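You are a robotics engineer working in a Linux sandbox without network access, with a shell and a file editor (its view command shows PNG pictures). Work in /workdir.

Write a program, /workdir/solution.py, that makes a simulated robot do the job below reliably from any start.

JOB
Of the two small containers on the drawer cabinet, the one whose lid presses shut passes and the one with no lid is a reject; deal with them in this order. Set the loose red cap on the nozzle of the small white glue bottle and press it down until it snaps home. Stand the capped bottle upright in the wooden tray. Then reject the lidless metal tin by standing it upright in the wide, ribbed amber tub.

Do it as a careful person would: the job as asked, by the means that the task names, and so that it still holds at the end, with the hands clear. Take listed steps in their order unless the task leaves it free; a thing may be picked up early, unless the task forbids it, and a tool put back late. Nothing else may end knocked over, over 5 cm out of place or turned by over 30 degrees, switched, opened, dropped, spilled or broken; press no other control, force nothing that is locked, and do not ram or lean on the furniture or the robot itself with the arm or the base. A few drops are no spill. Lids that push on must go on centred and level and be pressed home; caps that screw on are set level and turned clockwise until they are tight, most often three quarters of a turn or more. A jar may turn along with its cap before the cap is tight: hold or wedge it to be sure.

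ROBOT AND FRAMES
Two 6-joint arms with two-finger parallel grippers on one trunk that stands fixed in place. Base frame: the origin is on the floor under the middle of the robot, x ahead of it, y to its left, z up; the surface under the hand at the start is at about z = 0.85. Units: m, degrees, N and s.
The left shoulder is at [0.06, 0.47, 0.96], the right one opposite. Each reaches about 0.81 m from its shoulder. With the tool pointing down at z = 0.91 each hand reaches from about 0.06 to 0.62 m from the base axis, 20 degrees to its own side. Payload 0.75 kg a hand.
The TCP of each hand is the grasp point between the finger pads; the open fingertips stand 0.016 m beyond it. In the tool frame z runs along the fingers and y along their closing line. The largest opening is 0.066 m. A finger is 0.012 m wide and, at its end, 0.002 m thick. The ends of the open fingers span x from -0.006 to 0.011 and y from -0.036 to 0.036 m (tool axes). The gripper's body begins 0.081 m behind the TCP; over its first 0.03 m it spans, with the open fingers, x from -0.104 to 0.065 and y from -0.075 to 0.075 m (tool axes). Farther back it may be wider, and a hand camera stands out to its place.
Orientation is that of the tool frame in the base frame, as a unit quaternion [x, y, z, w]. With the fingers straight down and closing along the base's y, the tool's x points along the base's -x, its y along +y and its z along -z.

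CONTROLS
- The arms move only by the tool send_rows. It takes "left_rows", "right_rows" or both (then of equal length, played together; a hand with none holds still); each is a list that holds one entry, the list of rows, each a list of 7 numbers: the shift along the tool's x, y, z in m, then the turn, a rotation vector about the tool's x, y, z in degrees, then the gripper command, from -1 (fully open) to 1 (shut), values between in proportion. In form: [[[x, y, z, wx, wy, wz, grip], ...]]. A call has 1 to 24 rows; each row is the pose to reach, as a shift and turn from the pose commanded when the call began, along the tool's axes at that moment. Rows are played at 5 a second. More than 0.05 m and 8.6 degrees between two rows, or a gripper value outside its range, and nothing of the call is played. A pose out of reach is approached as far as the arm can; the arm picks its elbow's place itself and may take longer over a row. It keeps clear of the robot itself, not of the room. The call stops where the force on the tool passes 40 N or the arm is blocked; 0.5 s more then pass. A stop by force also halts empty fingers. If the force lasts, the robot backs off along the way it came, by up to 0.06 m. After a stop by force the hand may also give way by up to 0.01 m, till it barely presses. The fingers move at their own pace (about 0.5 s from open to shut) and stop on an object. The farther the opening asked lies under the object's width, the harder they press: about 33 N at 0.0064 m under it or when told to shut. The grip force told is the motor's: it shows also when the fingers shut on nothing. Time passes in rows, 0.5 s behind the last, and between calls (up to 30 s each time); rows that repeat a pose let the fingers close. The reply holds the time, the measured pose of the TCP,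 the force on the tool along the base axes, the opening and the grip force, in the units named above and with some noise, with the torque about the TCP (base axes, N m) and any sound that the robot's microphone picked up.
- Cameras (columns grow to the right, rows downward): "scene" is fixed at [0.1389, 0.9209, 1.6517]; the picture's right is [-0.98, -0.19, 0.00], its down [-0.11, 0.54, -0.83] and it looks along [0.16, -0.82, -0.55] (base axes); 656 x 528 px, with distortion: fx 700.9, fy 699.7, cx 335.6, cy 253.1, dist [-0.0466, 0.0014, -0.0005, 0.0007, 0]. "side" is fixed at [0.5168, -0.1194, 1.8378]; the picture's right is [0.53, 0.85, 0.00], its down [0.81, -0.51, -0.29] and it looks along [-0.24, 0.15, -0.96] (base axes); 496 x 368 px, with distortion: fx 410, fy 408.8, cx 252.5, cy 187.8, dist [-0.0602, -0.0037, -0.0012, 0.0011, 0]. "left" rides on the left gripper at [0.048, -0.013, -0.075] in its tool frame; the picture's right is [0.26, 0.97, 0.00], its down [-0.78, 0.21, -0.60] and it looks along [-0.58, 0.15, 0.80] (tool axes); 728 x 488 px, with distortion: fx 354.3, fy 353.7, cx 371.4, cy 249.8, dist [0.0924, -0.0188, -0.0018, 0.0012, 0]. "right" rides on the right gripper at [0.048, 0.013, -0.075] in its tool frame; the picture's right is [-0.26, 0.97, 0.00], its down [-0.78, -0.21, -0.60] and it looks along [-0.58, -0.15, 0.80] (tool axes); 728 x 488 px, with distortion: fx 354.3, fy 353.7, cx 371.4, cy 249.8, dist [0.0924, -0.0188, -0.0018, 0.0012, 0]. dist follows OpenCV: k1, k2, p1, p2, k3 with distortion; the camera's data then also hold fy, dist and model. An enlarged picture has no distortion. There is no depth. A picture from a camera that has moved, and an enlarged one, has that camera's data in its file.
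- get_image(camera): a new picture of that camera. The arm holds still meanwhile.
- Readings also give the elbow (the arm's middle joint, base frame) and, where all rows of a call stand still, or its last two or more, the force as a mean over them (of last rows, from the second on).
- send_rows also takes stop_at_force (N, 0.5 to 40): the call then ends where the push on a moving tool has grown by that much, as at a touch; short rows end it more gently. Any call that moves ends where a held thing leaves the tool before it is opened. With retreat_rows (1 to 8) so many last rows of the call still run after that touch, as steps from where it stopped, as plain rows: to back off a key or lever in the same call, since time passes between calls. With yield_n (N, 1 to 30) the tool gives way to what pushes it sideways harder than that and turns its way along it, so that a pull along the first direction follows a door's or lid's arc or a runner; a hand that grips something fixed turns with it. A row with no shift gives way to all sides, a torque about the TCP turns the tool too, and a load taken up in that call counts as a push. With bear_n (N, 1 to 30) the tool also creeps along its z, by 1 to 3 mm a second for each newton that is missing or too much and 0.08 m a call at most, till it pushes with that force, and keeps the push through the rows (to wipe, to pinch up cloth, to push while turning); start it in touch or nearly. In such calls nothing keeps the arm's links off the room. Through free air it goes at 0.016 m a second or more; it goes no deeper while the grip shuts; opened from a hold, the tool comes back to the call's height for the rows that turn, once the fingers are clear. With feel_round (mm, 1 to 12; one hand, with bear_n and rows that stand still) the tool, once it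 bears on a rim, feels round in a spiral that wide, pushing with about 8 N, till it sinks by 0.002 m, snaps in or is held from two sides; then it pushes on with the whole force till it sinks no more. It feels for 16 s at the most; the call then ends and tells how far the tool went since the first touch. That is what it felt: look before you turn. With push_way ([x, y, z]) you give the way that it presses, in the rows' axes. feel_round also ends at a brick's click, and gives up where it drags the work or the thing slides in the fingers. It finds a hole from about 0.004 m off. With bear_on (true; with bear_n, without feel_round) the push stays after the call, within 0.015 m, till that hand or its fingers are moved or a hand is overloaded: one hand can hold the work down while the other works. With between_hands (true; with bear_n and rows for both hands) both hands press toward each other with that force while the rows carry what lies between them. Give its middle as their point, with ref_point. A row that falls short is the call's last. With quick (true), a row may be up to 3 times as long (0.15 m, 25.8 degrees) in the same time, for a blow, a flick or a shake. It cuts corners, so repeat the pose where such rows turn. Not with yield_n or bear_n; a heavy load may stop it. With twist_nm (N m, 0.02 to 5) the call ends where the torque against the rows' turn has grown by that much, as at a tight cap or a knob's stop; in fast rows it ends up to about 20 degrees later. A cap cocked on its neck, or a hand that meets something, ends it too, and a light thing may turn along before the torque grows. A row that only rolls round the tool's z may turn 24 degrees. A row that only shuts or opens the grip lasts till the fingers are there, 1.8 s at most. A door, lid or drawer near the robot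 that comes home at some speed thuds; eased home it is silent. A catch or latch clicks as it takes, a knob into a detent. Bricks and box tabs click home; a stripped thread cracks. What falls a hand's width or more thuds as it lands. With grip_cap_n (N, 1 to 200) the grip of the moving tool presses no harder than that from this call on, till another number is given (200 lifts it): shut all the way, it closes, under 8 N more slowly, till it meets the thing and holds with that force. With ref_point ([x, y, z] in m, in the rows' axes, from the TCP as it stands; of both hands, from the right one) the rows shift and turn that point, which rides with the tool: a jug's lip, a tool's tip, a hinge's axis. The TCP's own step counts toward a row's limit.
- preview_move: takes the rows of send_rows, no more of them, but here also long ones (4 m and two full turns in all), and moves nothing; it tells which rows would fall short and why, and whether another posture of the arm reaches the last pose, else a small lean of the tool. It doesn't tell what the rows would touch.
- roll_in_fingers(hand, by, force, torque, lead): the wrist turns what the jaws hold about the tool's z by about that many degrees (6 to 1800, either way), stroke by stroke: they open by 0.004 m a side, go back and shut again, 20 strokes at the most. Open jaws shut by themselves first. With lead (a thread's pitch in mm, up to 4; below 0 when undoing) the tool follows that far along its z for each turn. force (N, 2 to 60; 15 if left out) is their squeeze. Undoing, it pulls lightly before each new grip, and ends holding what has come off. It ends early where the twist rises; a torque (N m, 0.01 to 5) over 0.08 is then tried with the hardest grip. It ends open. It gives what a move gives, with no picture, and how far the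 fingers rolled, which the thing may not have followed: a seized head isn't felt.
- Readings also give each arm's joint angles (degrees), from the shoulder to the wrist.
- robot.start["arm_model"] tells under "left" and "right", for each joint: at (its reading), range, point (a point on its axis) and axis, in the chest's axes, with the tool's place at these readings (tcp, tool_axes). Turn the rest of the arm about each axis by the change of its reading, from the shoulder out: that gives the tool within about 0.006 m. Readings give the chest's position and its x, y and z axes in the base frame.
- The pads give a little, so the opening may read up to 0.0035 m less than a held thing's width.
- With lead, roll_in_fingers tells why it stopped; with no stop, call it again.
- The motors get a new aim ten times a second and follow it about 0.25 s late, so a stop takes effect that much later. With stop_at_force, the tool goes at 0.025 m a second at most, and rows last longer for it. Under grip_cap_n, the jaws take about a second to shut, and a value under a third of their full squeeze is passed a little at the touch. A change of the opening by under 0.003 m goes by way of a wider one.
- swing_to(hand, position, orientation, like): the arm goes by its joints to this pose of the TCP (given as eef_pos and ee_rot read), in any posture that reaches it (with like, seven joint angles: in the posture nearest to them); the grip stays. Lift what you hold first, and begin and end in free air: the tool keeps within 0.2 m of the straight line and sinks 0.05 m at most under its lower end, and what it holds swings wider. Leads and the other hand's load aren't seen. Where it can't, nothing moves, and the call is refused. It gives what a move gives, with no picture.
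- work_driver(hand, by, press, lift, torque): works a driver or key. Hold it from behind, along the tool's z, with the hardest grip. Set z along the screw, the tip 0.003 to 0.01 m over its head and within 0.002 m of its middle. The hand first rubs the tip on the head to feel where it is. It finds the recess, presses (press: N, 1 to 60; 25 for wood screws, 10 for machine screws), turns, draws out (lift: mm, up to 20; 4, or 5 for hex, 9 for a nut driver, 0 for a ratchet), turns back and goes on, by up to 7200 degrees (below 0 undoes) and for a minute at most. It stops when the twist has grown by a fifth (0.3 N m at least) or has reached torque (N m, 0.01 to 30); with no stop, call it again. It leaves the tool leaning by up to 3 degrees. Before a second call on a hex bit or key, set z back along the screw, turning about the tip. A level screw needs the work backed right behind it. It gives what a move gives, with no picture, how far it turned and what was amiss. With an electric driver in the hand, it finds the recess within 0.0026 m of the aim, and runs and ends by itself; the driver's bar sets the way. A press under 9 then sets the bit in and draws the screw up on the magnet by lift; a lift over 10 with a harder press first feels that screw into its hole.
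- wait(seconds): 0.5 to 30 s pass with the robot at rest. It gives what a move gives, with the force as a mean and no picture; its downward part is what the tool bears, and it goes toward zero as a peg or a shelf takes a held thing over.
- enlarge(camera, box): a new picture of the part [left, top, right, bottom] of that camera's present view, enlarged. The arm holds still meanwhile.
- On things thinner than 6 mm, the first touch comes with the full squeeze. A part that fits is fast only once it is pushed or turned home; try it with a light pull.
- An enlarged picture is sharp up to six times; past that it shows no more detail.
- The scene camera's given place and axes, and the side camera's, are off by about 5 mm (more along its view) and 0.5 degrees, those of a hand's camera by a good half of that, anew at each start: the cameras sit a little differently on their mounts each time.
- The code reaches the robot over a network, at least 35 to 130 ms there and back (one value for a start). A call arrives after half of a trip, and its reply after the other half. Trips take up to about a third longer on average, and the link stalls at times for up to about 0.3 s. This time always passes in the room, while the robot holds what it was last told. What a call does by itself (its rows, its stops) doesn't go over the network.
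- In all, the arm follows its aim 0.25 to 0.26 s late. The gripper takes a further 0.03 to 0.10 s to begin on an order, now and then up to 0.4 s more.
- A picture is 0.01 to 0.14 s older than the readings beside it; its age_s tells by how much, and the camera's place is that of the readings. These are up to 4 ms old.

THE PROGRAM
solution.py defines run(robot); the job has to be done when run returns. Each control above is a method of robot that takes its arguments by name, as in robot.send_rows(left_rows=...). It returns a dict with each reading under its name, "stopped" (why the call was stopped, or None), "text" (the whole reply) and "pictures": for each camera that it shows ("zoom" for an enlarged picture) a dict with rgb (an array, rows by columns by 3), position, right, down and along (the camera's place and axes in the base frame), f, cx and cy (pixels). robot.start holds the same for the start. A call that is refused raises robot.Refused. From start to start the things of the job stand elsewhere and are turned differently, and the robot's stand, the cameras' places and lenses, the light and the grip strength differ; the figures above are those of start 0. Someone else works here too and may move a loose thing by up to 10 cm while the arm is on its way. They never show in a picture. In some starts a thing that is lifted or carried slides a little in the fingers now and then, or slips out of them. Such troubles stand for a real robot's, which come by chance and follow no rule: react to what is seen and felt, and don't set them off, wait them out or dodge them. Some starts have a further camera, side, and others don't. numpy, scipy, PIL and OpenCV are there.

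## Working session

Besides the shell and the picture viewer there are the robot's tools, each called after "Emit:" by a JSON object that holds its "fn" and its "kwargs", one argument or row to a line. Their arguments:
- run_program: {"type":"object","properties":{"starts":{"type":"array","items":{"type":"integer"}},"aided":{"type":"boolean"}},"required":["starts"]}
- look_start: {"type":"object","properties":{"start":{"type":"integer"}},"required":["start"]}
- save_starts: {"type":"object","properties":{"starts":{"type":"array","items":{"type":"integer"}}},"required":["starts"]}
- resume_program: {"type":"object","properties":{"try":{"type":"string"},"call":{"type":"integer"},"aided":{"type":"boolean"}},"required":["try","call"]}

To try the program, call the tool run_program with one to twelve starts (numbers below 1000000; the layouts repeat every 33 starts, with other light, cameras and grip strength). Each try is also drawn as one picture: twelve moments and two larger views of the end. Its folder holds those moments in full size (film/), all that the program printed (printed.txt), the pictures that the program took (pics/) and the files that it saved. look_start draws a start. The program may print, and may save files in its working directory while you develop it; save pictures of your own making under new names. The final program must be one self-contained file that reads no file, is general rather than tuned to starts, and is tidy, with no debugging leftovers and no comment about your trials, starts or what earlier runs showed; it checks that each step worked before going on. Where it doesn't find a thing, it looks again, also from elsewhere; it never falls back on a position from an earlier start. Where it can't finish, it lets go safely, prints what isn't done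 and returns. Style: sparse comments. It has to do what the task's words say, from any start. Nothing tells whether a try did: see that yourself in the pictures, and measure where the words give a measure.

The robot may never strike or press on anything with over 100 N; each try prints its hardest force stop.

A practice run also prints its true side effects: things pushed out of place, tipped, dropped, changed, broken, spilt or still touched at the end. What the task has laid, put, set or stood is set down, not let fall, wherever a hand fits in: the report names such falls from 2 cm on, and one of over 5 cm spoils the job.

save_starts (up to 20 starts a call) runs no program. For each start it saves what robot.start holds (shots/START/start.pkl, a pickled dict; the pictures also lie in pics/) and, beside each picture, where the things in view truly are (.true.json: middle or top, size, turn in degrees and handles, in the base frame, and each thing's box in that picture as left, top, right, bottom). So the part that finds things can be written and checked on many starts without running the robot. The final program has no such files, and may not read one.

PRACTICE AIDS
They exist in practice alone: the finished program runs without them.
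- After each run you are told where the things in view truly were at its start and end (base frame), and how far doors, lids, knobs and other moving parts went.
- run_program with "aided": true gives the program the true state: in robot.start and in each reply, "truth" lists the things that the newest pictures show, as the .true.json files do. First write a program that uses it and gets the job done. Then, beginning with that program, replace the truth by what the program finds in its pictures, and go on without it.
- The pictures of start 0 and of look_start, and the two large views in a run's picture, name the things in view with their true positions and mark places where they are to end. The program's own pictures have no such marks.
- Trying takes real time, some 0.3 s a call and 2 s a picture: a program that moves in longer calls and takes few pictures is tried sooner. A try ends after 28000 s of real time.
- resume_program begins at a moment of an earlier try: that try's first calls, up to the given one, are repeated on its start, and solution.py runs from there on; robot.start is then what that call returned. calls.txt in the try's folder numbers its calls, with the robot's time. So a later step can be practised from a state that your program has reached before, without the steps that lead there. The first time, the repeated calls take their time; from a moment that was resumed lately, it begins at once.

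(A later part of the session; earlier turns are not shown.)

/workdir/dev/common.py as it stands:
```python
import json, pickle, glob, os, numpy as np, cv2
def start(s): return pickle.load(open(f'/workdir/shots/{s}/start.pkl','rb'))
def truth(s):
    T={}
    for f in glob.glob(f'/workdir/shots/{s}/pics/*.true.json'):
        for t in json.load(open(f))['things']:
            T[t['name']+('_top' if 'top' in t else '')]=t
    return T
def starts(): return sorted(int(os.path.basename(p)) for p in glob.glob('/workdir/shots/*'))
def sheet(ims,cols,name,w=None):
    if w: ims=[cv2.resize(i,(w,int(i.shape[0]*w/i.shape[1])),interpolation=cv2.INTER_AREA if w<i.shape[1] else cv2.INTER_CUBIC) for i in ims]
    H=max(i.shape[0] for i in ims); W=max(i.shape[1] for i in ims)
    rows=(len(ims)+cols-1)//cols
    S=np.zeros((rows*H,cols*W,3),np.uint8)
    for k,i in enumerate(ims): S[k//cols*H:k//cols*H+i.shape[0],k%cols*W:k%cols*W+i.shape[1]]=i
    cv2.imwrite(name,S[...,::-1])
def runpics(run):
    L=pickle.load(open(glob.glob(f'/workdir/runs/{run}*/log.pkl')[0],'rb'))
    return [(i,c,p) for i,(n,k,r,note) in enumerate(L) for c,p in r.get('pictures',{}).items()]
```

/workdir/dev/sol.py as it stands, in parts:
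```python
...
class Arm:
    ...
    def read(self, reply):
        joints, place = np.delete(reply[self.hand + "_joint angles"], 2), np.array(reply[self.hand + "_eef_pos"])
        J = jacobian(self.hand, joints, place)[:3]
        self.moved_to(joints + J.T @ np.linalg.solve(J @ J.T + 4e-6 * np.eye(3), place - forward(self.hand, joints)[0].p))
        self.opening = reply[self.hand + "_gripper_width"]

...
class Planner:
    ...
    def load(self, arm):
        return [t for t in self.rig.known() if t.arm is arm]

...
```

Emit:
{"fn": "run_program", "kwargs": {
  "starts": [80,99,107,119,140,143,171,174,177,179,180,186],
  "aided": true
}}

```text
start 80: the program ran to its end; ended at 151 s after 71 calls; force stops 0; side effects: none; picture: runs/039_start80/film.png
truly, at the start (base frame, m): labelled thin-glue bottle middle [0.577, 0.04, 0.902], turned -136.0 degrees; wooden tray top [0.53, -0.137, 0.858], turned 88.0 degrees; swab tin middle [0.377, 0.207, 0.9], turned -50.0 degrees; wax tub top [0.56, 0.191, 0.862], turned -92.0 degrees; nozzle cap middle [0.41, 0.103, 0.862], turned 90.0 degrees; wooden tray middle [0.53, -0.137, 0.875], turned 90.0 degrees; amber glue tub middle [0.56, 0.191, 0.907], turned -92.0 degrees; lid middle [0.53, 0.47, 1.033], turned -100.0 degrees
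truly, at the end (base frame, m): labelled thin-glue bottle middle [0.577, 0.04, 0.902], turned -136.0 degrees; wooden tray top [0.53, -0.137, 0.858], turned 88.0 degrees; swab tin middle [0.377, 0.207, 0.9], turned -50.0 degrees; wax tub top [0.56, 0.191, 0.862], turned -92.0 degrees; nozzle cap middle [0.41, 0.103, 0.862], turned 90.0 degrees; lid middle [0.53, 0.47, 1.033], turned -100.0 degrees
truly, parts that move: top abrasives cabinet drawer slides from 0 (shut) to 385 (open) mm: 0 at the start, 0 to 0 on the way, 0 at the end
[16] Trouble: the cap is not where it was
[29] Trouble: the cap is not where it was
[42] Trouble: the cap is not where it was
[55] Trouble: the cap is not where it was
[68] Trouble: the cap is not where it was
[71] Not done: the cap is not on the bottle
[71] Not done: the bottle is not in the tray
[71] Not done: the tin is not in the tub

start 99: the program ran to its end; ended at 339 s after 160 calls; force stops 0; side effects: none; picture: runs/039_start99/film.png
truly, at the start (base frame, m): labelled thin-glue bottle middle [0.306, 0.008, 0.902], turned -41.0 degrees; wooden tray top [0.435, -0.19, 0.858], turned 88.0 degrees; swab tin middle [0.33, 0.156, 0.9], turned 150.0 degrees; wax tub top [0.562, 0.107, 0.862], turned 56.0 degrees; nozzle cap middle [0.315, 0.05, 0.862], turned 90.0 degrees; wooden tray middle [0.435, -0.19, 0.875], turned 90.0 degrees; amber glue tub middle [0.562, 0.107, 0.907], turned 56.0 degrees; lid middle [0.48, 0.47, 1.033], turned -100.0 degrees; wood-glue bottle middle [0.48, 0.47, 0.944], turned -100.0 degrees; top abrasives cabinet drawer middle [0.471, -0.03, 0.719], slid to 0.0 (shut 0.0, open 0.385)
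truly, at the end (base frame, m): labelled thin-glue bottle middle [0.436, -0.19, 0.91], turned -56.0 degrees; wooden tray top [0.435, -0.19, 0.858], turned 88.0 degrees; swab tin middle [0.575, 0.112, 0.912], turned 152.0 degrees; wax tub top [0.562, 0.107, 0.862], turned 56.0 degrees; nozzle cap middle [0.436, -0.19, 0.953], turned 84.0 degrees; wooden tray middle [0.435, -0.19, 0.875], turned 90.0 degrees; lid middle [0.48, 0.47, 1.033], turned -100.0 degrees; wood-glue bottle middle [0.48, 0.47, 0.944], turned -100.0 degrees
truly, parts that move: top abrasives cabinet drawer slides from 0 (shut) to 385 (open) mm: 0 at the start, 0 to 0 on the way, 0 at the end; second abrasives cabinet drawer slides from 0 (shut) to 385 (open) mm: 0 at the start, 0 to 0 on the way, 0 at the end
[47] SOUND snap
[77] STOPPED stopped in row 9 (right hand): the held thing left the tool; the commanded pose is now the measured one
[78] Trouble: stopped in row 9 (right hand): the held thing left the tool; the commanded pose is now the measured one
[124] Trouble: the tin has been moved

start 107: the program ran to its end; ended at 240 s after 108 calls; force stops 0; side effects: none; picture: runs/039_start107/film.png
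truly, at the start (base frame, m): labelled thin-glue bottle middle [0.306, -0.184, 0.902], turned -31.0 degrees; wooden tray top [0.446, -0.24, 0.858], turned 88.0 degrees; swab tin middle [0.313, 0.083, 0.9], turned 85.0 degrees; wax tub top [0.508, 0.064, 0.862], turned -16.0 degrees; nozzle cap middle [0.326, 0.0, 0.862], turned 90.0 degrees; amber glue tub middle [0.508, 0.064, 0.907], turned -16.0 degrees; wooden tray middle [0.446, -0.24, 0.875], turned 90.0 degrees; lid middle [0.48, 0.42, 1.033], turned -100.0 degrees; wood-glue bottle middle [0.48, 0.42, 0.944], turned -100.0 degrees
truly, at the end (base frame, m): labelled thin-glue bottle middle [0.448, -0.24, 0.91], turned -50.0 degrees; wooden tray top [0.446, -0.24, 0.858], turned 88.0 degrees; swab tin middle [0.513, 0.05, 0.912], turned 103.0 degrees; wax tub top [0.508, 0.064, 0.862], turned -16.0 degrees; nozzle cap middle [0.448, -0.24, 0.953], turned 51.0 degrees; wooden tray middle [0.446, -0.24, 0.875], turned 90.0 degrees; lid middle [0.48, 0.42, 1.033], turned -100.0 degrees; wood-glue bottle middle [0.48, 0.42, 0.944], turned -100.0 degrees; amber glue tub middle [0.508, 0.064, 0.907], turned -16.0 degrees
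truly, parts that move: top abrasives cabinet drawer slides from 0 (shut) to 385 (open) mm: 0 at the start, 0 to 0 on the way, 0 at the end; second abrasives cabinet drawer slides from 0 (shut) to 385 (open) mm: 0 at the start, 0 to 0 on the way, 0 at the end
[47] SOUND snap

start 119: the program ran to its end; ended at 257 s after 127 calls; force stops 0; side effects: none; picture: runs/039_start119/film.png
truly, at the start (base frame, m): labelled thin-glue bottle middle [0.495, -0.078, 0.902], turned -136.0 degrees; wooden tray top [0.431, -0.24, 0.858], turned 88.0 degrees; swab tin middle [0.369, 0.162, 0.9], turned -174.0 degrees; wax tub top [0.563, 0.095, 0.862], turned -161.0 degrees; nozzle cap middle [0.311, 0.0, 0.862], turned 90.0 degrees; wooden tray middle [0.431, -0.24, 0.875], turned 90.0 degrees; amber glue tub middle [0.563, 0.095, 0.907], turned -161.0 degrees; lid middle [0.48, 0.42, 1.033], turned -100.0 degrees; wood-glue bottle middle [0.48, 0.42, 0.944], turned -100.0 degrees; top abrasives cabinet drawer middle [0.471, -0.08, 0.719], slid to 0.0 (shut 0.0, open 0.385)
truly, at the end (base frame, m): labelled thin-glue bottle middle [0.434, -0.238, 0.91], turned -146.0 degrees; wooden tray top [0.431, -0.24, 0.858], turned 88.0 degrees; swab tin middle [0.566, 0.104, 0.912], turned 179.0 degrees; wax tub top [0.563, 0.095, 0.862], turned -161.0 degrees; nozzle cap middle [0.434, -0.238, 0.953], turned 59.0 degrees; wooden tray middle [0.431, -0.24, 0.875], turned 90.0 degrees; lid middle [0.48, 0.42, 1.033], turned -100.0 degrees; wood-glue bottle middle [0.48, 0.42, 0.944], turned -100.0 degrees
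truly, parts that move: top abrasives cabinet drawer slides from 0 (shut) to 385 (open) mm: 0 at the start, 0 to 0 on the way, 0 at the end; second abrasives cabinet drawer slides from 0 (shut) to 385 (open) mm: 0 at the start, 0 to 0 on the way, 0 at the end
[42] SOUND snap
[80] STOPPED stopped in row 15 (left hand): the held thing left the tool; the commanded pose is now the measured one
[80] SOUND thud
[81] Trouble: stopped in row 15 (left hand): the held thing left the tool; the commanded pose is now the measured one

start 140: the program ran to its end; ended at 238 s after 112 calls; force stops 0; side effects: none; picture: runs/039_start140/film.png
truly, at the start (base frame, m): labelled thin-glue bottle middle [0.306, -0.184, 0.902], turned -31.0 degrees; wooden tray top [0.446, -0.24, 0.858], turned 88.0 degrees; swab tin middle [0.313, 0.083, 0.9], turned 85.0 degrees; wax tub top [0.508, 0.064, 0.862], turned -16.0 degrees; nozzle cap middle [0.326, 0.0, 0.862], turned 90.0 degrees; wooden tray middle [0.446, -0.24, 0.875], turned 90.0 degrees; amber glue tub middle [0.508, 0.064, 0.907], turned -16.0 degrees; teaspoon middle [0.646, -0.33, 0.857], turned 90.0 degrees; lid middle [0.48, 0.42, 1.033], turned -100.0 degrees; wood-glue bottle middle [0.48, 0.42, 0.944], turned -100.0 degrees
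truly, at the end (base frame, m): labelled thin-glue bottle middle [0.449, -0.237, 0.91], turned -50.0 degrees; wooden tray top [0.446, -0.24, 0.858], turned 88.0 degrees; swab tin middle [0.502, 0.052, 0.912], turned 112.0 degrees; wax tub top [0.508, 0.064, 0.862], turned -16.0 degrees; nozzle cap middle [0.449, -0.237, 0.953], turned 51.0 degrees; lid middle [0.48, 0.42, 1.033], turned -100.0 degrees; wooden tray middle [0.446, -0.24, 0.875], turned 90.0 degrees; wood-glue bottle middle [0.48, 0.42, 0.944], turned -100.0 degrees; amber glue tub middle [0.508, 0.064, 0.907], turned -16.0 degrees
truly, parts that move: top abrasives cabinet drawer slides from 0 (shut) to 385 (open) mm: 0 at the start, 0 to 0 on the way, 0 at the end; second abrasives cabinet drawer slides from 0 (shut) to 385 (open) mm: 0 at the start, 0 to 0 on the way, 0 at the end
[45] SOUND snap
[74] Trouble: the tin has been moved

start 143: the program ran to its end; ended at 225 s after 112 calls; force stops 0; side effects: none; picture: runs/039_start143/film.png
truly, at the start (base frame, m): labelled thin-glue bottle middle [0.438, 0.088, 0.902], turned 109.0 degrees; wooden tray top [0.48, -0.218, 0.858], turned 88.0 degrees; swab tin middle [0.357, 0.118, 0.9], turned 142.0 degrees; wax tub top [0.603, 0.011, 0.862], turned 98.0 degrees; lid middle [0.48, 0.37, 1.033], turned -100.0 degrees; nozzle cap middle [0.36, 0.022, 0.862], turned 90.0 degrees; wood-glue bottle middle [0.48, 0.37, 0.944], turned -100.0 degrees; wooden tray middle [0.48, -0.218, 0.875], turned 90.0 degrees; amber glue tub middle [0.603, 0.011, 0.907], turned 98.0 degrees; top abrasives cabinet drawer middle [0.471, -0.13, 0.719], slid to 0.0 (shut 0.0, open 0.385)
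truly, at the end (base frame, m): labelled thin-glue bottle middle [0.481, -0.216, 0.91], turned 79.0 degrees; wooden tray top [0.48, -0.218, 0.858], turned 88.0 degrees; swab tin middle [0.601, 0.034, 0.912], turned 122.0 degrees; wax tub top [0.604, 0.011, 0.862], turned 98.0 degrees; lid middle [0.48, 0.37, 1.033], turned -100.0 degrees; nozzle cap middle [0.481, -0.216, 0.953], turned 59.0 degrees; wood-glue bottle middle [0.48, 0.37, 0.944], turned -100.0 degrees; wooden tray middle [0.48, -0.218, 0.875], turned 90.0 degrees
truly, parts that move: top abrasives cabinet drawer slides from 0 (shut) to 385 (open) mm: 0 at the start, 0 to 0 on the way, 0 at the end; second abrasives cabinet drawer slides from 0 (shut) to 385 (open) mm: 0 at the start, 0 to 0 on the way, 0 at the end
[53] SOUND snap

start 171: the program ran to its end; ended at 403 s after 179 calls; force stops 0; side effects: none; picture: runs/039_start171/film.png
truly, at the start (base frame, m): labelled thin-glue bottle middle [0.46, 0.107, 0.902], turned -11.0 degrees; wooden tray top [0.53, -0.119, 0.858], turned 88.0 degrees; swab tin middle [0.408, 0.227, 0.9], turned 104.0 degrees; wax tub top [0.623, 0.109, 0.862], turned 96.0 degrees; nozzle cap middle [0.41, 0.121, 0.862], turned 90.0 degrees; wooden tray middle [0.53, -0.119, 0.875], turned 90.0 degrees; lid middle [0.53, 0.47, 1.033], turned -100.0 degrees; amber glue tub middle [0.623, 0.109, 0.907], turned 96.0 degrees; wood-glue bottle middle [0.53, 0.47, 0.944], turned -100.0 degrees
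truly, at the end (base frame, m): labelled thin-glue bottle middle [0.53, -0.117, 0.91], turned -32.0 degrees; wooden tray top [0.53, -0.119, 0.858], turned 88.0 degrees; swab tin middle [0.623, 0.112, 0.912], turned -18.0 degrees; wax tub top [0.622, 0.109, 0.862], turned 96.0 degrees; nozzle cap middle [0.53, -0.117, 0.953], turned 10.0 degrees; lid middle [0.53, 0.47, 1.033], turned -100.0 degrees
truly, parts that move: top abrasives cabinet drawer slides from 0 (shut) to 385 (open) mm: 0 at the start, 0 to 0 on the way, 0 at the end; second abrasives cabinet drawer slides from 0 (shut) to 385 (open) mm: 0 at the start, 0 to 0 on the way, 0 at the end
[42] SOUND snap
[104] STOPPED stopped in row 13 (left hand): the held thing left the tool; the commanded pose is now the measured one
[105] Trouble: stopped in row 13 (left hand): the held thing left the tool; the commanded pose is now the measured one

start 174: the program ran to its end; ended at 207 s after 102 calls; force stops 0; side effects: none; picture: runs/039_start174/film.png
truly, at the start (base frame, m): labelled thin-glue bottle middle [0.392, 0.11, 0.902], turned 14.0 degrees; wooden tray top [0.48, -0.201, 0.858], turned 88.0 degrees; swab tin middle [0.314, 0.151, 0.9], turned 11.0 degrees; wax tub top [0.538, 0.13, 0.862], turned -5.0 degrees; nozzle cap middle [0.36, 0.039, 0.862], turned 90.0 degrees; lid middle [0.48, 0.42, 1.033], turned -100.0 degrees; amber glue tub middle [0.538, 0.13, 0.907], turned -5.0 degrees; wooden tray middle [0.48, -0.201, 0.875], turned 90.0 degrees; wood-glue bottle middle [0.48, 0.42, 0.944], turned -100.0 degrees; top abrasives cabinet drawer middle [0.471, -0.08, 0.719], slid to 0.0 (shut 0.0, open 0.385)
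truly, at the end (base frame, m): labelled thin-glue bottle middle [0.48, -0.198, 0.91], turned -17.0 degrees; wooden tray top [0.48, -0.201, 0.858], turned 88.0 degrees; swab tin middle [0.541, 0.143, 0.912], turned 40.0 degrees; wax tub top [0.538, 0.13, 0.862], turned -5.0 degrees; nozzle cap middle [0.48, -0.198, 0.953], turned 59.0 degrees; lid middle [0.48, 0.42, 1.033], turned -100.0 degrees; wooden tray middle [0.48, -0.201, 0.875], turned 90.0 degrees; wood-glue bottle middle [0.48, 0.42, 0.944], turned -100.0 degrees
truly, parts that move: top abrasives cabinet drawer slides from 0 (shut) to 385 (open) mm: 0 at the start, 0 to 0 on the way, 0 at the end; second abrasives cabinet drawer slides from 0 (shut) to 385 (open) mm: 0 at the start, 0 to 0 on the way, 0 at the end
[46] SOUND snap

start 177: the program ran to its end; ended at 416 s after 143 calls; force stops 0; side effects: none; picture: runs/039_start177/film.png
truly, at the start (base frame, m): labelled thin-glue bottle middle [0.324, -0.072, 0.902], turned -36.0 degrees; wooden tray top [0.524, -0.24, 0.858], turned 88.0 degrees; swab tin middle [0.303, 0.131, 0.9], turned 15.0 degrees; wax tub top [0.545, 0.007, 0.862], turned 179.0 degrees; nozzle cap middle [0.404, 0.0, 0.862], turned 90.0 degrees; wooden tray middle [0.524, -0.24, 0.875], turned 90.0 degrees; amber glue tub middle [0.545, 0.007, 0.907], turned 179.0 degrees; lid middle [0.48, 0.42, 1.033], turned -100.0 degrees; top abrasives cabinet drawer middle [0.471, -0.08, 0.719], slid to 0.0 (shut 0.0, open 0.385); wood-glue bottle middle [0.48, 0.42, 0.944], turned -100.0 degrees
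truly, at the end (base frame, m): labelled thin-glue bottle middle [0.526, -0.241, 0.91], turned -66.0 degrees; wooden tray top [0.524, -0.24, 0.858], turned 88.0 degrees; swab tin middle [0.557, 0.013, 0.912], turned 53.0 degrees; wax tub top [0.545, 0.007, 0.862], turned 178.0 degrees; lid middle [0.48, 0.42, 1.033], turned -100.0 degrees; nozzle cap middle [0.526, -0.241, 0.953], turned 90.0 degrees; wood-glue bottle middle [0.48, 0.42, 0.944], turned -100.0 degrees
truly, parts that move: top abrasives cabinet drawer slides from 0 (shut) to 385 (open) mm: 0 at the start, 0 to 0 on the way, 0 at the end; second abrasives cabinet drawer slides from 0 (shut) to 385 (open) mm: 0 at the start, 0 to 0 on the way, 0 at the end
[46] SOUND snap
[80] STOPPED stopped in row 15 (left hand): the held thing left the tool; the commanded pose is now the measured one
[80] SOUND thud
[81] Trouble: stopped in row 15 (left hand): the held thing left the tool; the commanded pose is now the measured one

start 179: the program ran to its end; ended at 222 s after 103 calls; force stops 0; side effects: none; picture: runs/039_start179/film.png
truly, at the start (base frame, m): labelled thin-glue bottle middle [0.577, 0.04, 0.902], turned -136.0 degrees; wooden tray top [0.53, -0.137, 0.858], turned 88.0 degrees; swab tin middle [0.377, 0.207, 0.9], turned -50.0 degrees; wax tub top [0.56, 0.191, 0.862], turned -92.0 degrees; nozzle cap middle [0.41, 0.103, 0.862], turned 90.0 degrees; amber glue tub middle [0.56, 0.191, 0.907], turned -92.0 degrees; wooden tray middle [0.53, -0.137, 0.875], turned 90.0 degrees; lid middle [0.53, 0.47, 1.033], turned -100.0 degrees; wood-glue bottle middle [0.53, 0.47, 0.944], turned -100.0 degrees
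truly, at the end (base frame, m): labelled thin-glue bottle middle [0.507, -0.118, 0.91], turned -147.0 degrees; wooden tray top [0.53, -0.137, 0.858], turned 88.0 degrees; swab tin middle [0.553, 0.178, 0.912], turned -31.0 degrees; wax tub top [0.561, 0.19, 0.862], turned -92.0 degrees; nozzle cap middle [0.507, -0.118, 0.953], turned 8.0 degrees
truly, parts that move: top abrasives cabinet drawer slides from 0 (shut) to 385 (open) mm: 0 at the start, 0 to 0 on the way, 0 at the end; second abrasives cabinet drawer slides from 0 (shut) to 385 (open) mm: 0 at the start, 0 to 0 on the way, 0 at the end
[47] SOUND snap

start 180: the program ran to its end; ended at 199 s after 101 calls; force stops 0; side effects: none; picture: runs/039_start180/film.png
truly, at the start (base frame, m): labelled thin-glue bottle middle [0.37, -0.089, 0.902], turned 34.0 degrees; wooden tray top [0.417, -0.24, 0.858], turned 88.0 degrees; swab tin middle [0.305, 0.155, 0.9], turned -109.0 degrees; wax tub top [0.547, 0.061, 0.862], turned -65.0 degrees; wooden tray middle [0.417, -0.24, 0.875], turned 90.0 degrees; nozzle cap middle [0.297, 0.0, 0.862], turned 90.0 degrees; amber glue tub middle [0.547, 0.061, 0.907], turned -65.0 degrees; lid middle [0.48, 0.42, 1.033], turned -100.0 degrees; teaspoon middle [0.617, -0.33, 0.857], turned 90.0 degrees; top abrasives cabinet drawer middle [0.471, -0.08, 0.719], slid to 0.0 (shut 0.0, open 0.385); wood-glue bottle middle [0.48, 0.42, 0.944], turned -100.0 degrees
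truly, at the end (base frame, m): labelled thin-glue bottle middle [0.42, -0.239, 0.91], turned 14.0 degrees; wooden tray top [0.417, -0.24, 0.858], turned 88.0 degrees; swab tin middle [0.532, 0.046, 0.912], turned -91.0 degrees; wax tub top [0.547, 0.061, 0.862], turned -65.0 degrees; nozzle cap middle [0.419, -0.239, 0.953], turned 56.0 degrees; wooden tray middle [0.417, -0.24, 0.875], turned 90.0 degrees; lid middle [0.48, 0.42, 1.033], turned -100.0 degrees; wood-glue bottle middle [0.48, 0.42, 0.944], turned -100.0 degrees
truly, parts that move: top abrasives cabinet drawer slides from 0 (shut) to 385 (open) mm: 0 at the start, 0 to 0 on the way, 0 at the end; second abrasives cabinet drawer slides from 0 (shut) to 385 (open) mm: 0 at the start, 0 to 0 on the way, 0 at the end
[43] SOUND snap

start 186: the program ran to its end; ended at 212 s after 103 calls; force stops 0; side effects: none; picture: runs/039_start186/film.png
truly, at the start (base frame, m): labelled thin-glue bottle middle [0.446, -0.116, 0.902], turned -72.0 degrees; wooden tray top [0.417, -0.29, 0.858], turned 88.0 degrees; swab tin middle [0.302, 0.091, 0.9], turned 176.0 degrees; wax tub top [0.478, 0.065, 0.862], turned -68.0 degrees; nozzle cap middle [0.297, -0.05, 0.862], turned 90.0 degrees; amber glue tub middle [0.478, 0.065, 0.907], turned -68.0 degrees; wooden tray middle [0.417, -0.29, 0.875], turned 90.0 degrees; lid middle [0.48, 0.37, 1.033], turned -100.0 degrees; wood-glue bottle middle [0.48, 0.37, 0.944], turned -100.0 degrees; top abrasives cabinet drawer middle [0.471, -0.13, 0.719], slid to 0.0 (shut 0.0, open 0.385); teaspoon middle [0.617, -0.38, 0.857], turned 90.0 degrees
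truly, at the end (base frame, m): labelled thin-glue bottle middle [0.42, -0.288, 0.91], turned -82.0 degrees; wooden tray top [0.417, -0.29, 0.858], turned 88.0 degrees; swab tin middle [0.492, 0.072, 0.912], turned -169.0 degrees; wax tub top [0.478, 0.065, 0.862], turned -68.0 degrees; nozzle cap middle [0.42, -0.288, 0.953], turned 59.0 degrees; wooden tray middle [0.417, -0.29, 0.875], turned 90.0 degrees; lid middle [0.48, 0.37, 1.033], turned -100.0 degrees; wood-glue bottle middle [0.48, 0.37, 0.944], turned -100.0 degrees; amber glue tub middle [0.478, 0.065, 0.907], turned -68.0 degrees
truly, parts that move: top abrasives cabinet drawer slides from 0 (shut) to 385 (open) mm: 0 at the start, 0 to 0 on the way, 0 at the end; second abrasives cabinet drawer slides from 0 (shut) to 385 (open) mm: 0 at the start, 0 to 0 on the way, 0 at the end
[39] SOUND snap
[69] Trouble: the tin has been moved
```

```bash
cd /workdir; python dev/audit.py 039 | cut -c1-220; head -60 runs/039_start80/log.txt | cut -c1-170
```

```text
039_start80 72 | moved | tilt | err | low 25 the cap is not where it was the cap is not where it was the cap is not where it was the cap is not where it was the cap is not where it was locate cap locate cap locate cap lo
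039_start99 161 | moved tin@121-122:56 | tilt tin12 | err tin23 | low 6 stopped in row 9 (right hand): the held thing left the tool; the commanded pose is now the measured one the tin has been moved locate tin locate bot
039_start107 109 | moved | tilt tin5 | err | low 3 locate bottle
039_start119 128 | moved | tilt tin9 | err | low 4 stopped in row 15 (left hand): the held thing left the tool; the commanded pose is now the measured one locate tin
039_start140 113 | moved tin@67-68:63 | tilt | err | low 3 the tin has been moved locate tin
039_start143 113 | moved | tilt tin10 | err tin10 | low 4 locate tin
039_start171 180 | moved | tilt tin90 | err | low 3 stopped in row 13 (left hand): the held thing left the tool; the commanded pose is now the measured one locate tin stand_up tin shift tin
039_start174 103 | moved | tilt tin6 | err | low 0
039_start177 144 | moved | tilt tin8 | err | low 26 stopped in row 15 (left hand): the held thing left the tool; the commanded pose is now the measured one locate tin
039_start179 104 | moved | tilt bottle16 cap16 | err bottle9 | low 0
039_start180 102 | moved | tilt tin11 | err | low 0
039_start186 104 | moved tin@61-62:63 | tilt | err tray9 bottle9 | low 5 the tin has been moved locate tin
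[0] >> survey  t=1
   [2] scene f675 tub s0.86/0.74 c1.00 v1.00 at [556.4 196.8 905.1] [ 0. -0.  1.]
   [3] scene f1302 tub s0.82/0.74 c1.00 v1.00 miss [-0.7  0.4 -2. ] [0.1 0.2 0.5] z0.2
   [3] scene f675 tray s0.88/0.73 c0.69 v1.00 at [ 524.4 -124.5  874.3] [-0. -0.  1.]
   [4] scene f1717 tray s0.82/0.74 c0.67 v1.00 miss [ 1.5 -4.7 -2.2] [ 0.1  0.2 -0.4] z0.3
   [4] scene f675 tin s0.88/0.82 c0.94 v1.00 at [372.4 214.6 899.2] [ 0. -0.  1.]
   [5] scene f2209 tin s0.89/0.81 c0.92 v1.00 miss [-0.1  1.   2. ] [0.3 0.1 5.1] z0.5
   [5] scene f675 bottle s0.90/0.65 c0.53 v0.33 at [571.4  49.3 901.2] [-0.  0.  1.]
   [6] scene f3100 bottle s0.89/0.71 c0.53 v0.35 miss [ 0.6 -0.5  1.7] [-1.2 -0.6  0. ] z0.9
   [6] scene f675 cap s0.25/0.17 c0.00 v0.77 at [588.6 -22.3 862.4] [0. 0. 1.]
   [6] left f354 tub s0.91/0.83 c1.00 v0.99 miss [-3.9 14.8  0.9] [-0.4  0.   3. ] z0.7
   [6] left f354 tin s0.78/0.70 c0.76 v1.00 miss [-0.4 -7.8 -1.4] [-0.6  0.6 -7.9] z1.3
   [6] left f354 bottle s0.83/0.67 c1.00 v1.00 miss [ 4.7 -1.6 -6.1] [1.  1.5 2.2] z1.0
   [6] right f354 tray s0.97/0.87 c0.79 v1.00 miss [10.1 11.6  2. ] [-1.5 -0.7  5.1] z1.4
   [6] right f354 bottle s0.94/0.83 c1.00 v0.44 miss [-0.8  1.4 -0.7] [-0.3  0.9 -3.7] z0.4
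[6] << survey  None tub[-0.9  3.2  0.5] tray[ 0.1  4.1 -0. ] tin[-1.7  2.9 -0. ] bottle[-0.9  3.9 -0. ]
   [7] scene f4398 cap s0.06/0.03 c0.00 v1.00 miss [ 1.9 -1.3  0.4] [-1.8  2.2  0.1] z0.6
   [8] left f2338 cap s0.30/0.03 c0.00 v1.00 miss [ 1.8 -3.4 -3.1] [5.3 4.5 0.3] z0.9
   [9] right f2354 cap s0.02/0.01 c0.00 v0.52 miss [ 2.6 -1.4 -3.1] [-0.4  0.2 -0. ] z0.4
[9] >> locate cap t=22
   [10] scene f675 cap s0.44/0.37 c0.00 v0.94 at [575.6 -17.2 861.3] [0. 0. 1.]
   [11] left f354 cap s1.00/0.85 c1.00 v1.00 at [424.5 106.  832.7] [ 0. -0.  1.]
   [12] left f2334 cap s0.98/0.85 c1.00 v1.00 miss [ -7.5   0.8 -14.9] [ 0.3  1.4 -0.9] z2.6
[12] << locate cap True tub[-0.3  2.9  0.5] tray[ 0.5  3.1 -0. ] tin[-1.5  2.9 -0. ] bottle[-0.2  2.9 -0. ] cap[-1.1  3.6  0.1]
[12] >> cap_bottle  t=24
[12] choose cap 0.0071 left 40.0 [ 61.4  35.9  82.  -43.2  69.8 109.7]
[12] >> pick cap t=24
   [15] left f354 tub s0.66/0.50 c0.89 v0.77 miss [-2.   1.7  4.2] [-0.1  0.1  7.8] z0.7
   [15] left f354 tin s0.90/0.76 c0.76 v0.79 miss [-1.3 -2.1  0.8] [-0.5  0.3 -2.4] z0.6
   [15] left f354 bottle s0.83/0.74 c1.00 v0.69 miss [-1.1 -0.4 -0.7] [0.3 0.7 4.8] z0.6
   [15] left f354 cap s1.00/0.93 c1.00 v0.19 miss [ 4.3  2.3 -6.2] [ 0.  -1.7  0. ] z0.4
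[16] Trouble: the cap is not where it was
[16] error Trouble
[16] >> recover  t=27
[18] << recover  None tub[-0.4  2.3  0.6] tray[ 0.7  2.5 -0. ] tin[-1.5  1.8 -0. ] bottle[-0.2  2.3 -0. ]
   [19] scene f4398 cap s0.04/0.03 c0.00 v1.00 miss [0.9 0.9 3.3] [-0.9  3.2 -0. ] z0.8
   [20] right f2346 cap s0.04/0.02 c0.00 v1.00 miss [ 1.1  0.1 -2.8] [ 1.8 -2.9  0.1] z0.2
[20] >> locate cap t=31
   [21] scene f675 cap s0.86/0.54 c0.00 v0.10 at [415.1 110.6 862. ] [ 0. -0.  1.]
   [21] scene f675 cap s0.36/0.30 c0.00 v0.94 at [573.9 -16.  862.1] [-0. -0.  1.]
   [22] left cap none
   [22] left cap none
   [23] right cap none
   [23] right cap none
   [25] left f354 cap s1.00/0.85 c1.00 v1.00 at [420.1  96.4 834.3] [ 0. -0.  1.]
   [26] left f1847 cap s0.95/0.84 c1.00 v1.00 miss [-6.5  4.5 -9.9] [ 0.2  0.2 -2.2] z1.2
[26] << locate cap True tub[-0.3  2.   0.6] tray[ 0.7  2.2 -0. ] tin[-1.4  1.6 -0. ] bottle[-0.1  1.9 -0. ] cap[ 3.3 -2.7  0.1]
[26] >> cap_bottle  t=35
[26] choose cap 0.0087 left 45.0 [ 62.7  34.1  88.  -51.9  63.1 109.6]
[26] >> pick cap t=36
   [28] left f354 tub s0.62/0.38 c0.91 v0.93 miss [ 0.2 -1.4  5. ] [-0.5 -0.8  9.1] z0.5
   [28] left f354 tin s0.93/0.86 c0.74 v0.80 miss [-0.8 -0.6  2. ] [-0.4  0.8  8.6] z0.8
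   [28] left f354 bottle s0.89/0.76 c1.00 v0.64 miss [-0.9 -0.2 -0.4] [0.1 1.2 3.5] z0.6
   [29] scene f4413 cap s0.63/0.29 c0.00 v0.14 miss [-4.1  3.2 -0.1] [-2.6  5.   0. ] z0.8
[29] Trouble: the cap is not where it was
[29] error Trouble
[29] >> recover  t=41
[31] << recover  None tub[-0.2  2.1  0.6] tray[ 0.8  2.2 -0. ] tin[-1.3  1.6 -0. ] bottle[-0.  2. -0.]
   [32] scene f4398 cap s0.06/0.05 c0.00 v1.00 miss [-1.1  4.2  5.5] [ 3.6  5.3 -0.3] z0.7
   [33] right f2344 cap s0.06/0.05 c0.00 v1.00 miss [-0.6  1.1 -2. ] [ 1.2  1.4 -0. ] z0.3
```

```bash
cd /workdir/dev; ls ../runs/039_start80/tr | head -24 | tr '\n' ' '; python - <<'E'
from viz import *
d='/workdir/runs/039_start80/tr/'
sheet([cv2.imread(d+f)[...,::-1].copy() for f in ('015_left.jpg','028_left.jpg','029_scene.jpg','010_scene.jpg')],2,'/workdir/v/a.png',656)
E
```

```text
002_scene.jpg 003_scene.jpg 004_scene.jpg 005_scene.jpg 006_left.jpg 006_right.jpg 006_scene.jpg 007_scene.jpg 008_left.jpg 009_right.jpg 010_scene.jpg 011_left.jpg 012_left.jpg 015_left.jpg 019_scene.jpg 020_right.jpg 021_scene.jpg 025_left.jpg 026_left.jpg 028_left.jpg 029_scene.jpg 032_scene.jpg 033_right.jpg 034_scene.jpg 
```

View /workdir/v/a.png

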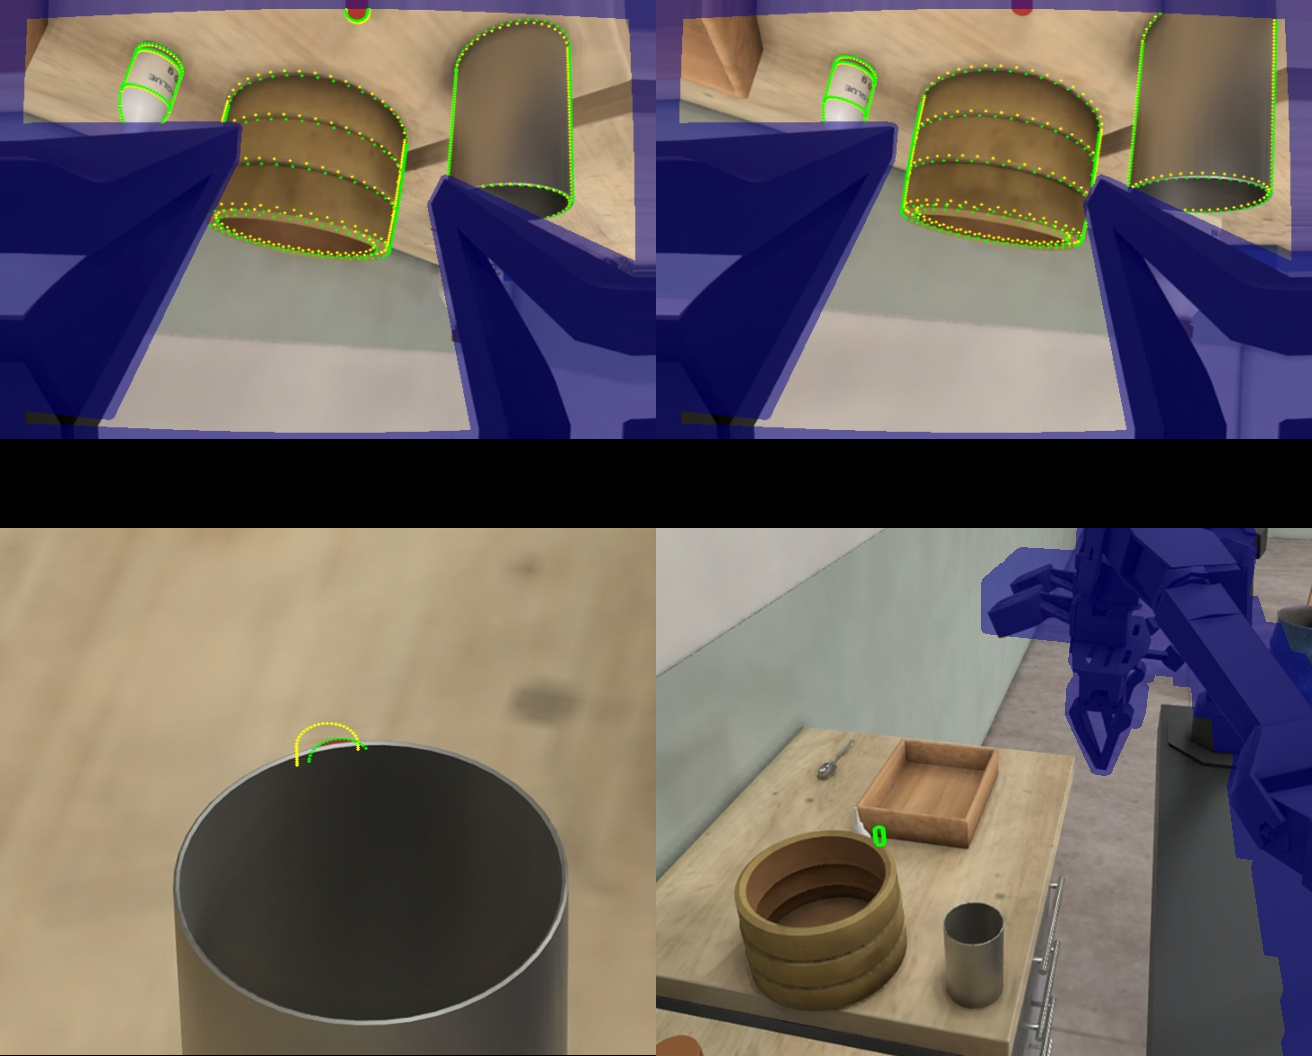

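```bash
cd /workdir; python - <<'E'
import glob,re,pickle,numpy as np
for d in sorted(glob.glob('runs/03[4789]_*')):
    if d.endswith('start80') or d.endswith('034_start104'): continue
    L=pickle.load(open(d+'/log.pkl','rb')); out=[]; ctx=''
    for l in open(d+'/log.txt'):
        if '>>' in l: ctx=l.split()[2]
        m=re.match(r'\s+\[(\d+)\] (\w+) f(\d+) (\w+) s([\d.]+)/([\d.]+) c(-?[\d.]+) v([\d.]+) miss.*z([\d.]+)',l)
        if m and L[int(m[1])][0]=='enlarge' and ctx not in('locate','inspect','survey') and (float(m[5])<.62 or float(m[7])<.12 and float(m[5])<.78):
            out.append(f'{m[1]}{m[2][:2]}:{m[4]}:s{m[5]}c{m[7]}v{m[8]}')
    if out: print(d[5:],*out)
E
```

```text
034_start102 76le:tin:s0.47c0.70v0.46
034_start107 90le:tin:s0.59c0.71v0.41
034_start113 26le:tub:s0.59c0.85v0.25 61sc:bottle:s0.64c0.00v0.31
034_start119 97sc:tray:s0.47c0.63v0.98
034_start99 116le:tin:s0.51c0.71v0.54
037_start132 111le:tin:s0.50c0.67v0.48 115le:tin:s0.52c0.64v0.47 117le:tin:s0.53c0.79v0.48
037_start133 14le:bottle:s0.67c0.00v0.33 101le:bottle:s0.69c0.00v0.30
037_start136 88le:tin:s0.42c0.82v0.57
037_start137 65le:tin:s0.29c0.59v0.71 66sc:tin:s0.33c0.67v0.60 67si:tin:s0.17c0.13v0.66 75le:bottle:s0.34c0.14v0.33
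037_start141 77le:tin:s0.26c0.22v0.74 79si:tin:s0.07c0.00v0.51
037_start143 84le:tin:s0.58c0.69v0.39
038_start144 73le:tin:s0.14c0.39v0.48
038_start145 80le:tin:s0.58c0.86v0.54 84le:tin:s0.55c0.72v0.54 88le:tin:s0.55c0.71v0.53 90le:tin:s0.61c0.80v0.50
038_start146 30ri:cap:s0.49c1.00v0.29 34le:bottle:s0.51c0.85v0.31
038_start148 33le:tub:s0.58c1.00v0.28
038_start153 69le:tin:s0.32c0.55v0.79 70sc:tin:s0.41c0.49v0.82 71si:tin:s0.21c0.05v0.76 98le:tin:s0.40c0.72v0.62
038_start170 68le:tin:s0.36c0.45v0.66 69sc:tin:s0.09c-0.25v0.37
039_start140 70le:tin:s0.28c0.24v0.59
039_start143 86le:tin:s0.51c0.58v0.46 90le:tin:s0.42c0.64v0.43
039_start177 29ri:tin:s0.70c-0.29v0.22
039_start179 15le:bottle:s0.71c0.00v0.33
039_start186 64le:tin:s0.29c0.23v0.60 65sc:tin:s0.35c0.46v0.88
039_start99 143le:tin:s0.49c0.75v0.61 147le:tin:s0.50c0.72v0.61 149le:tin:s0.47c0.49v0.63
```

```bash
cd /workdir; for s in 99 119 171 177; do echo == $s; grep "^\[" runs/039_start$s/log.txt | sed -n '/STOPPED/,$p' | grep -v "way_to\|down 0\|error\|recover\|release" | cut -c1-110 | sed 's/tub\[.*//' | head -22; done; cd dev; python - <<'E'
import pickle,numpy as np
np.set_printoptions(precision=3,suppress=True)
for run in ('99','119','171','177'):
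    L=pickle.load(open(f'/workdir/runs/039_start{run}/log.pkl','rb'))
    k=[i for i,l in enumerate(L) if 'left the tool' in str(l[2].get('stopped'))][0]
    h='right' if run=='99' else 'left'; nm='labelled thin-glue bottle' if run=='99' else 'swab tin'
    print(run)
    for i in range(k-3,k+3):
        n,a,o,_=L[i]; t=[t for t in o.get('truth',[]) if t['name']==nm]
        print('  ',i,n,len(a.get(h+'_rows',[[]])[0]),o.get(h+'_eef_pos'),o.get(h+'_gripper_width'),o.get(h+'_finger_force'),[(x['centre'],x['tilt']) for x in t])
E
```

```text
== 99
[77] STOPPED stopped in row 9 (right hand): the held thing left the tool; the commanded pose is now the measur
[78] Trouble: stopped in row 9 (right hand): the held thing left the tool; the commanded pose is now the measu
[81] >> locate bottle t=55
[83] >> inspect bottle t=59
[86] << inspect bottle True 
[86] << locate bottle True 
[86] choose bottle 0.0219 right 15.0 [61.5 26.6 73.   0.1 65.4 -0.2]
[86] >> pick bottle t=84
[99] grip 0.0105 0.012
[101] << pick bottle None 
[101] >> set_down bottle t=88
[115] << set_down bottle None 
[116] choose tin 0.0139 left 30.0 [ 53.9  -0.5 118.3  -3.3  32.3   5.9]
[116] >> pick tin t=96
[124] Trouble: the tin has been moved
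[125] choose tin 0.014 left 30.0 [ 48.4  -0.1 117.8   1.8  32.3  -3.2]
[125] >> pick tin t=110
[137] grip 0.0035 0.0047
[139] << pick tin None 
[139] >> set_down tin t=117
[153] << set_down tin None 
== 119
[80] STOPPED stopped in row 15 (left hand): the held thing left the tool; the commanded pose is now the measur
[80] SOUND thud
[81] Trouble: stopped in row 15 (left hand): the held thing left the tool; the commanded pose is now the measu
[83] >> locate tin t=60
[85] >> inspect tin t=62
[88] end [ 0. -0.  1.] 0.6702 0.5633 866.6
[88] << inspect tin True 
[88] << locate tin True 
[88] choose tin 0.0138 left 30.0 [ 54.9   3.4 113.3  -5.   33.4   9. ]
[88] >> pick tin t=72
[104] grip 0.0038 0.0047
[106] << pick tin None 
[106] >> set_down tin t=78
[120] << set_down tin None 
== 171
[104] STOPPED stopped in row 13 (left hand): the held thing left the tool; the commanded pose is now the measu
[105] Trouble: stopped in row 13 (left hand): the held thing left the tool; the commanded pose is now the meas
[107] >> locate tin t=75
[109] >> inspect tin t=81
[112] end [-0.3  1.   0. ] 0.4271 0.3885 790.3
[112] end [ 0.3 -1.  -0. ] 0.685 0.087 3860.4
[112] << inspect tin True 
[112] << locate tin True 
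[112] choose tin -inf
[112] choose tin -inf
[112] choose tin -inf
[112] >> stand_up tin t=97
[112] choose tin -inf
[112] >> shift tin t=99
[112] choose tin 0.0166 left 60.0 [ 39.7   9.  119.5 -16.5  21.3   5.8]
[112] choose tin 0.0166 left 60.0 [ 38.4  12.1 114.2   8.1  24.  -13.1]
[112] choose tin 0.0165 left 60.0 [ 45.1  18.4 104.6  -0.1  27.1   0.2]
[112] choose tin 0.003 left 105.0 [ 39.6  11.9 116.5 -41.   57.   -4. ]
[112] >> pick tin t=101
[127] grip 0.0631 0.0635
[129] << pick tin None 
[129] >> set_down tin t=105
== 177
[80] STOPPED stopped in row 15 (left hand): the held thing left the tool; the commanded pose is now the measur
[80] SOUND thud
[81] Trouble: stopped in row 15 (left hand): the held thing left the tool; the commanded pose is now the measu
[83] >> locate tin t=73
[103] >> inspect tin t=200
[106] end [-0. -0.  1.] 0.6532 0.4396 857.0
[106] end [-0. -0.  1.] 0.7368 0.386 3812.6
[106] << inspect tin True 
[106] << locate tin True 
[106] choose tin 0.0058 left 40.0 [ 45.7  -1.  122.6  11.9  18.8 -15.8]
[106] >> pick tin t=205
[120] grip 0.0043 0.0055
[122] << pick tin None 
[122] >> set_down tin t=217
[136] << set_down tin None 
99
   74 send_rows 6 [0.3169, -0.0027, 0.9601] 0.0306 0.0 [([0.317, -0.004, 0.902], 0)]
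   75 enlarge 0 None None None [([0.317, -0.004, 0.902], 0)]
   76 send_rows 3 [0.3172, -0.0027, 0.9605] 0.0108 22.2 [([0.317, -0.004, 0.902], 0)]
   77 send_rows 9 [0.3174, -0.0036, 0.9807] 0.0 17.2 [([0.312, 0.0, 0.902], 0)]
   78 swing_to 0 [0.3174, -0.0036, 0.9808] 0.0 17.6 [([0.312, 0.0, 0.902], 0)]
   79 wait 0 [0.3174, -0.0036, 0.9812] 0.0 17.4 [([0.312, 0.0, 0.902], 0)]
119
   77 send_rows 3 [0.3475, 0.1374, 0.951] 0.0046 20.9 [([0.371, 0.157, 0.9], 0)]
   78 send_rows 9 [0.3465, 0.1378, 0.9689] 0.0034 21.1 [([0.374, 0.153, 0.912], 4)]
   79 enlarge 0 None None None [([0.374, 0.153, 0.912], 4)]
   80 send_rows 15 [0.3462, 0.1359, 1.0992] 0.0 16.5 [([0.346, 0.132, 0.9], 0)]
   81 swing_to 0 [0.3467, 0.1355, 1.0997] 0.0 16.1 [([0.346, 0.132, 0.9], 0)]
   82 wait 0 [0.3467, 0.1355, 1.0996] 0.0 15.9 [([0.346, 0.132, 0.9], 0)]
171
   101 send_rows 3 [0.4233, 0.2492, 0.9528] 0.0049 32.8 [([0.416, 0.225, 0.901], 2)]
   102 send_rows 9 [0.4236, 0.2498, 0.9693] 0.0049 32.8 [([0.415, 0.226, 0.917], 1)]
   103 enlarge 0 None None None [([0.415, 0.226, 0.917], 1)]
   104 send_rows 15 [0.4252, 0.2503, 1.0924] 0.0001 25.6 [([0.411, 0.33, 0.881], 89)]
   105 swing_to 0 [0.4253, 0.2505, 1.0919] 0.0001 25.7 [([0.411, 0.33, 0.881], 89)]
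   106 wait 0 [0.4253, 0.2505, 1.092] 0.0001 25.6 [([0.411, 0.33, 0.881], 89)]
177
   77 send_rows 3 [0.3312, 0.1479, 0.946] 0.004 27.3 [([0.306, 0.126, 0.901], 3)]
   78 send_rows 9 [0.3305, 0.1496, 0.9637] 0.004 27.5 [([0.305, 0.127, 0.919], 3)]
   79 enlarge 0 None None None [([0.305, 0.127, 0.919], 3)]
   80 send_rows 15 [0.3329, 0.151, 1.0952] 0.0001 21.3 [([0.37, 0.168, 0.9], 0)]
   81 swing_to 0 [0.3323, 0.1517, 1.0945] 0.0001 21.3 [([0.37, 0.168, 0.9], 0)]
   82 wait 0 [0.3323, 0.1516, 1.0949] 0.0001 21.2 [([0.37, 0.168, 0.9], 0)]
```

```bash
cd /workdir/dev; python - <<'E'
import pickle,numpy as np,glob
np.set_printoptions(precision=1,suppress=True,linewidth=200)
for run in ('039_start171','039_start177'):
    L=pickle.load(open(f'/workdir/runs/{run}/log.pkl','rb'))
    k=[i for i,l in enumerate(L) if 'left the tool' in str(l[2].get('stopped'))][0]
    R=np.array(L[k][1]['left_rows'][0]); print(run,{a:b for a,b in L[k][1].items() if a!='left_rows'}); print((R*[1e3,1e3,1e3,1,1,1,1]).T)
    print([round(L[i][2].get('clock',0),1) for i in range(k-3,k+1)]); print(L[k][2]['text'][:330])
# every hold: how long, how high, and whether the thing left or slid
print()
import collections
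cnt=collections.Counter()
for d in sorted(glob.glob('/workdir/runs/0[23]*')):
    try: T=open(d+'/log.txt').read()
    except: continue
    r=d.split('/')[-1][:3]; cnt[r,'n']+=1; cnt[r,'slip']+=T.count('STOPPED stopped in row') and T.count('the held thing left the tool; the commanded')//2
print({r:(cnt[r,'n'],cnt[r,'slip']) for r in sorted({k[0] for k in cnt})})
E
```

```text
039_start171 {}
[[  -2.    -5.9  -11.3  -19.4  -29.5  -40.7  -52.2  -63.4  -73.4  -81.5  -86.9  -88.8  -88.8  -88.8  -84.8]
 [   0.6    0.6    0.7    0.8    1.     1.2    1.4    1.6    1.8    1.9    2.     2.     2.     2.     2. ]
 [  -0.4   -4.4  -11.   -20.7  -32.7  -46.1  -59.9  -73.3  -85.3  -95.  -101.5 -103.9 -103.9 -103.9  -96.5]
 [   0.2    0.2    0.1    0.1    0.    -0.    -0.1   -0.2   -0.2   -0.3   -0.3   -0.3   -0.3   -0.3   -0.6]
 [  -0.    -0.3   -0.3   -0.3   -0.3   -0.3   -0.3   -0.3   -0.4   -0.4   -0.4   -0.4   -0.4   -0.4    0.4]
 [  -0.    -0.1   -0.1   -0.2   -0.2   -0.2   -0.3   -0.3   -0.4   -0.4   -0.5   -0.5   -0.5   -0.5   -0.3]
 [   1.     1.     1.     1.     1.     1.     1.     1.     1.     1.     1.     1.     1.     1.     1. ]]
[219.4, 221.8, 0, 226.4]
clock: 226.4
left_eef_pos: [0.4252, 0.2503, 1.0924]
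left_ee_rot: [0.153, 0.927, -0.06, 0.338]
left_force: [4.8, -3.9, 6.5]
left_wrist_torque: [0.31, 0.31, 0.09]
left_gripper_width: 0.0001
left_finger_force: 25.6
left_joint angles: [36.0, -10.8, 0.0, 104.7, -14.3, 48.1, 23.0]
left_elbow: [0.0606, 0.4691, 1.2671]
right_eef_pos: [0
039_start177 {}
[[   0.1   -3.4   -8.5  -16.1  -25.5  -35.9  -46.7  -57.1  -66.4  -73.9  -79.   -80.8  -80.8  -80.8  -77.4]
 [   0.2    0.3    0.6    1.     1.5    2.     2.6    3.1    3.5    3.9    4.1    4.4    4.4    4.4    4.4]
 [  -2.7   -6.8  -13.6  -23.7  -36.2  -50.2  -64.6  -78.6  -91.1 -101.2 -108.  -110.5 -110.5 -110.5 -103.5]
 [  -0.1   -0.1   -0.1   -0.2   -0.2   -0.3   -0.4   -0.5   -0.5   -0.6   -0.6   -0.7   -0.7   -0.7   -0.7]
 [  -0.2   -0.5   -0.5   -0.5   -0.5   -0.5   -0.5   -0.5   -0.5   -0.5   -0.5   -0.5   -0.5   -0.5    0.3]
 [   0.1    0.1    0.1    0.    -0.    -0.1   -0.1   -0.2   -0.3   -0.3   -0.3   -0.4   -0.4   -0.4   -0.5]
 [   1.     1.     1.     1.     1.     1.     1.     1.     1.     1.     1.     1.     1.     1.     1. ]]
[170.1, 172.7, 0, 178.6]
clock: 178.6
left_eef_pos: [0.3329, 0.151, 1.0952]
left_ee_rot: [0.396, 0.86, -0.125, 0.295]
left_force: [5.5, -5.2, 6.5]
left_wrist_torque: [0.3, 0.28, 0.02]
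left_gripper_width: 0.0001
left_finger_force: 21.3
left_joint angles: [50.2, -11.5, 0.0, 103.8, -1.9, 50.4, 1.4]
left_elbow: [0.0594, 0.4701, 1.2632]
right_eef_pos: [0.148

{'020': (12, 0), '022': (1, 0), '023': (6, 0), '024': (4, 0), '025': (5, 0), '026': (5, 0), '027': (6, 0), '028': (3, 0), '029': (12, 0), '033': (8, 0), '034': (12, 1), '035': (8, 0), '036': (3, 0), '037': (12, 0), '038': (12, 1), '039': (12, 4)}
```

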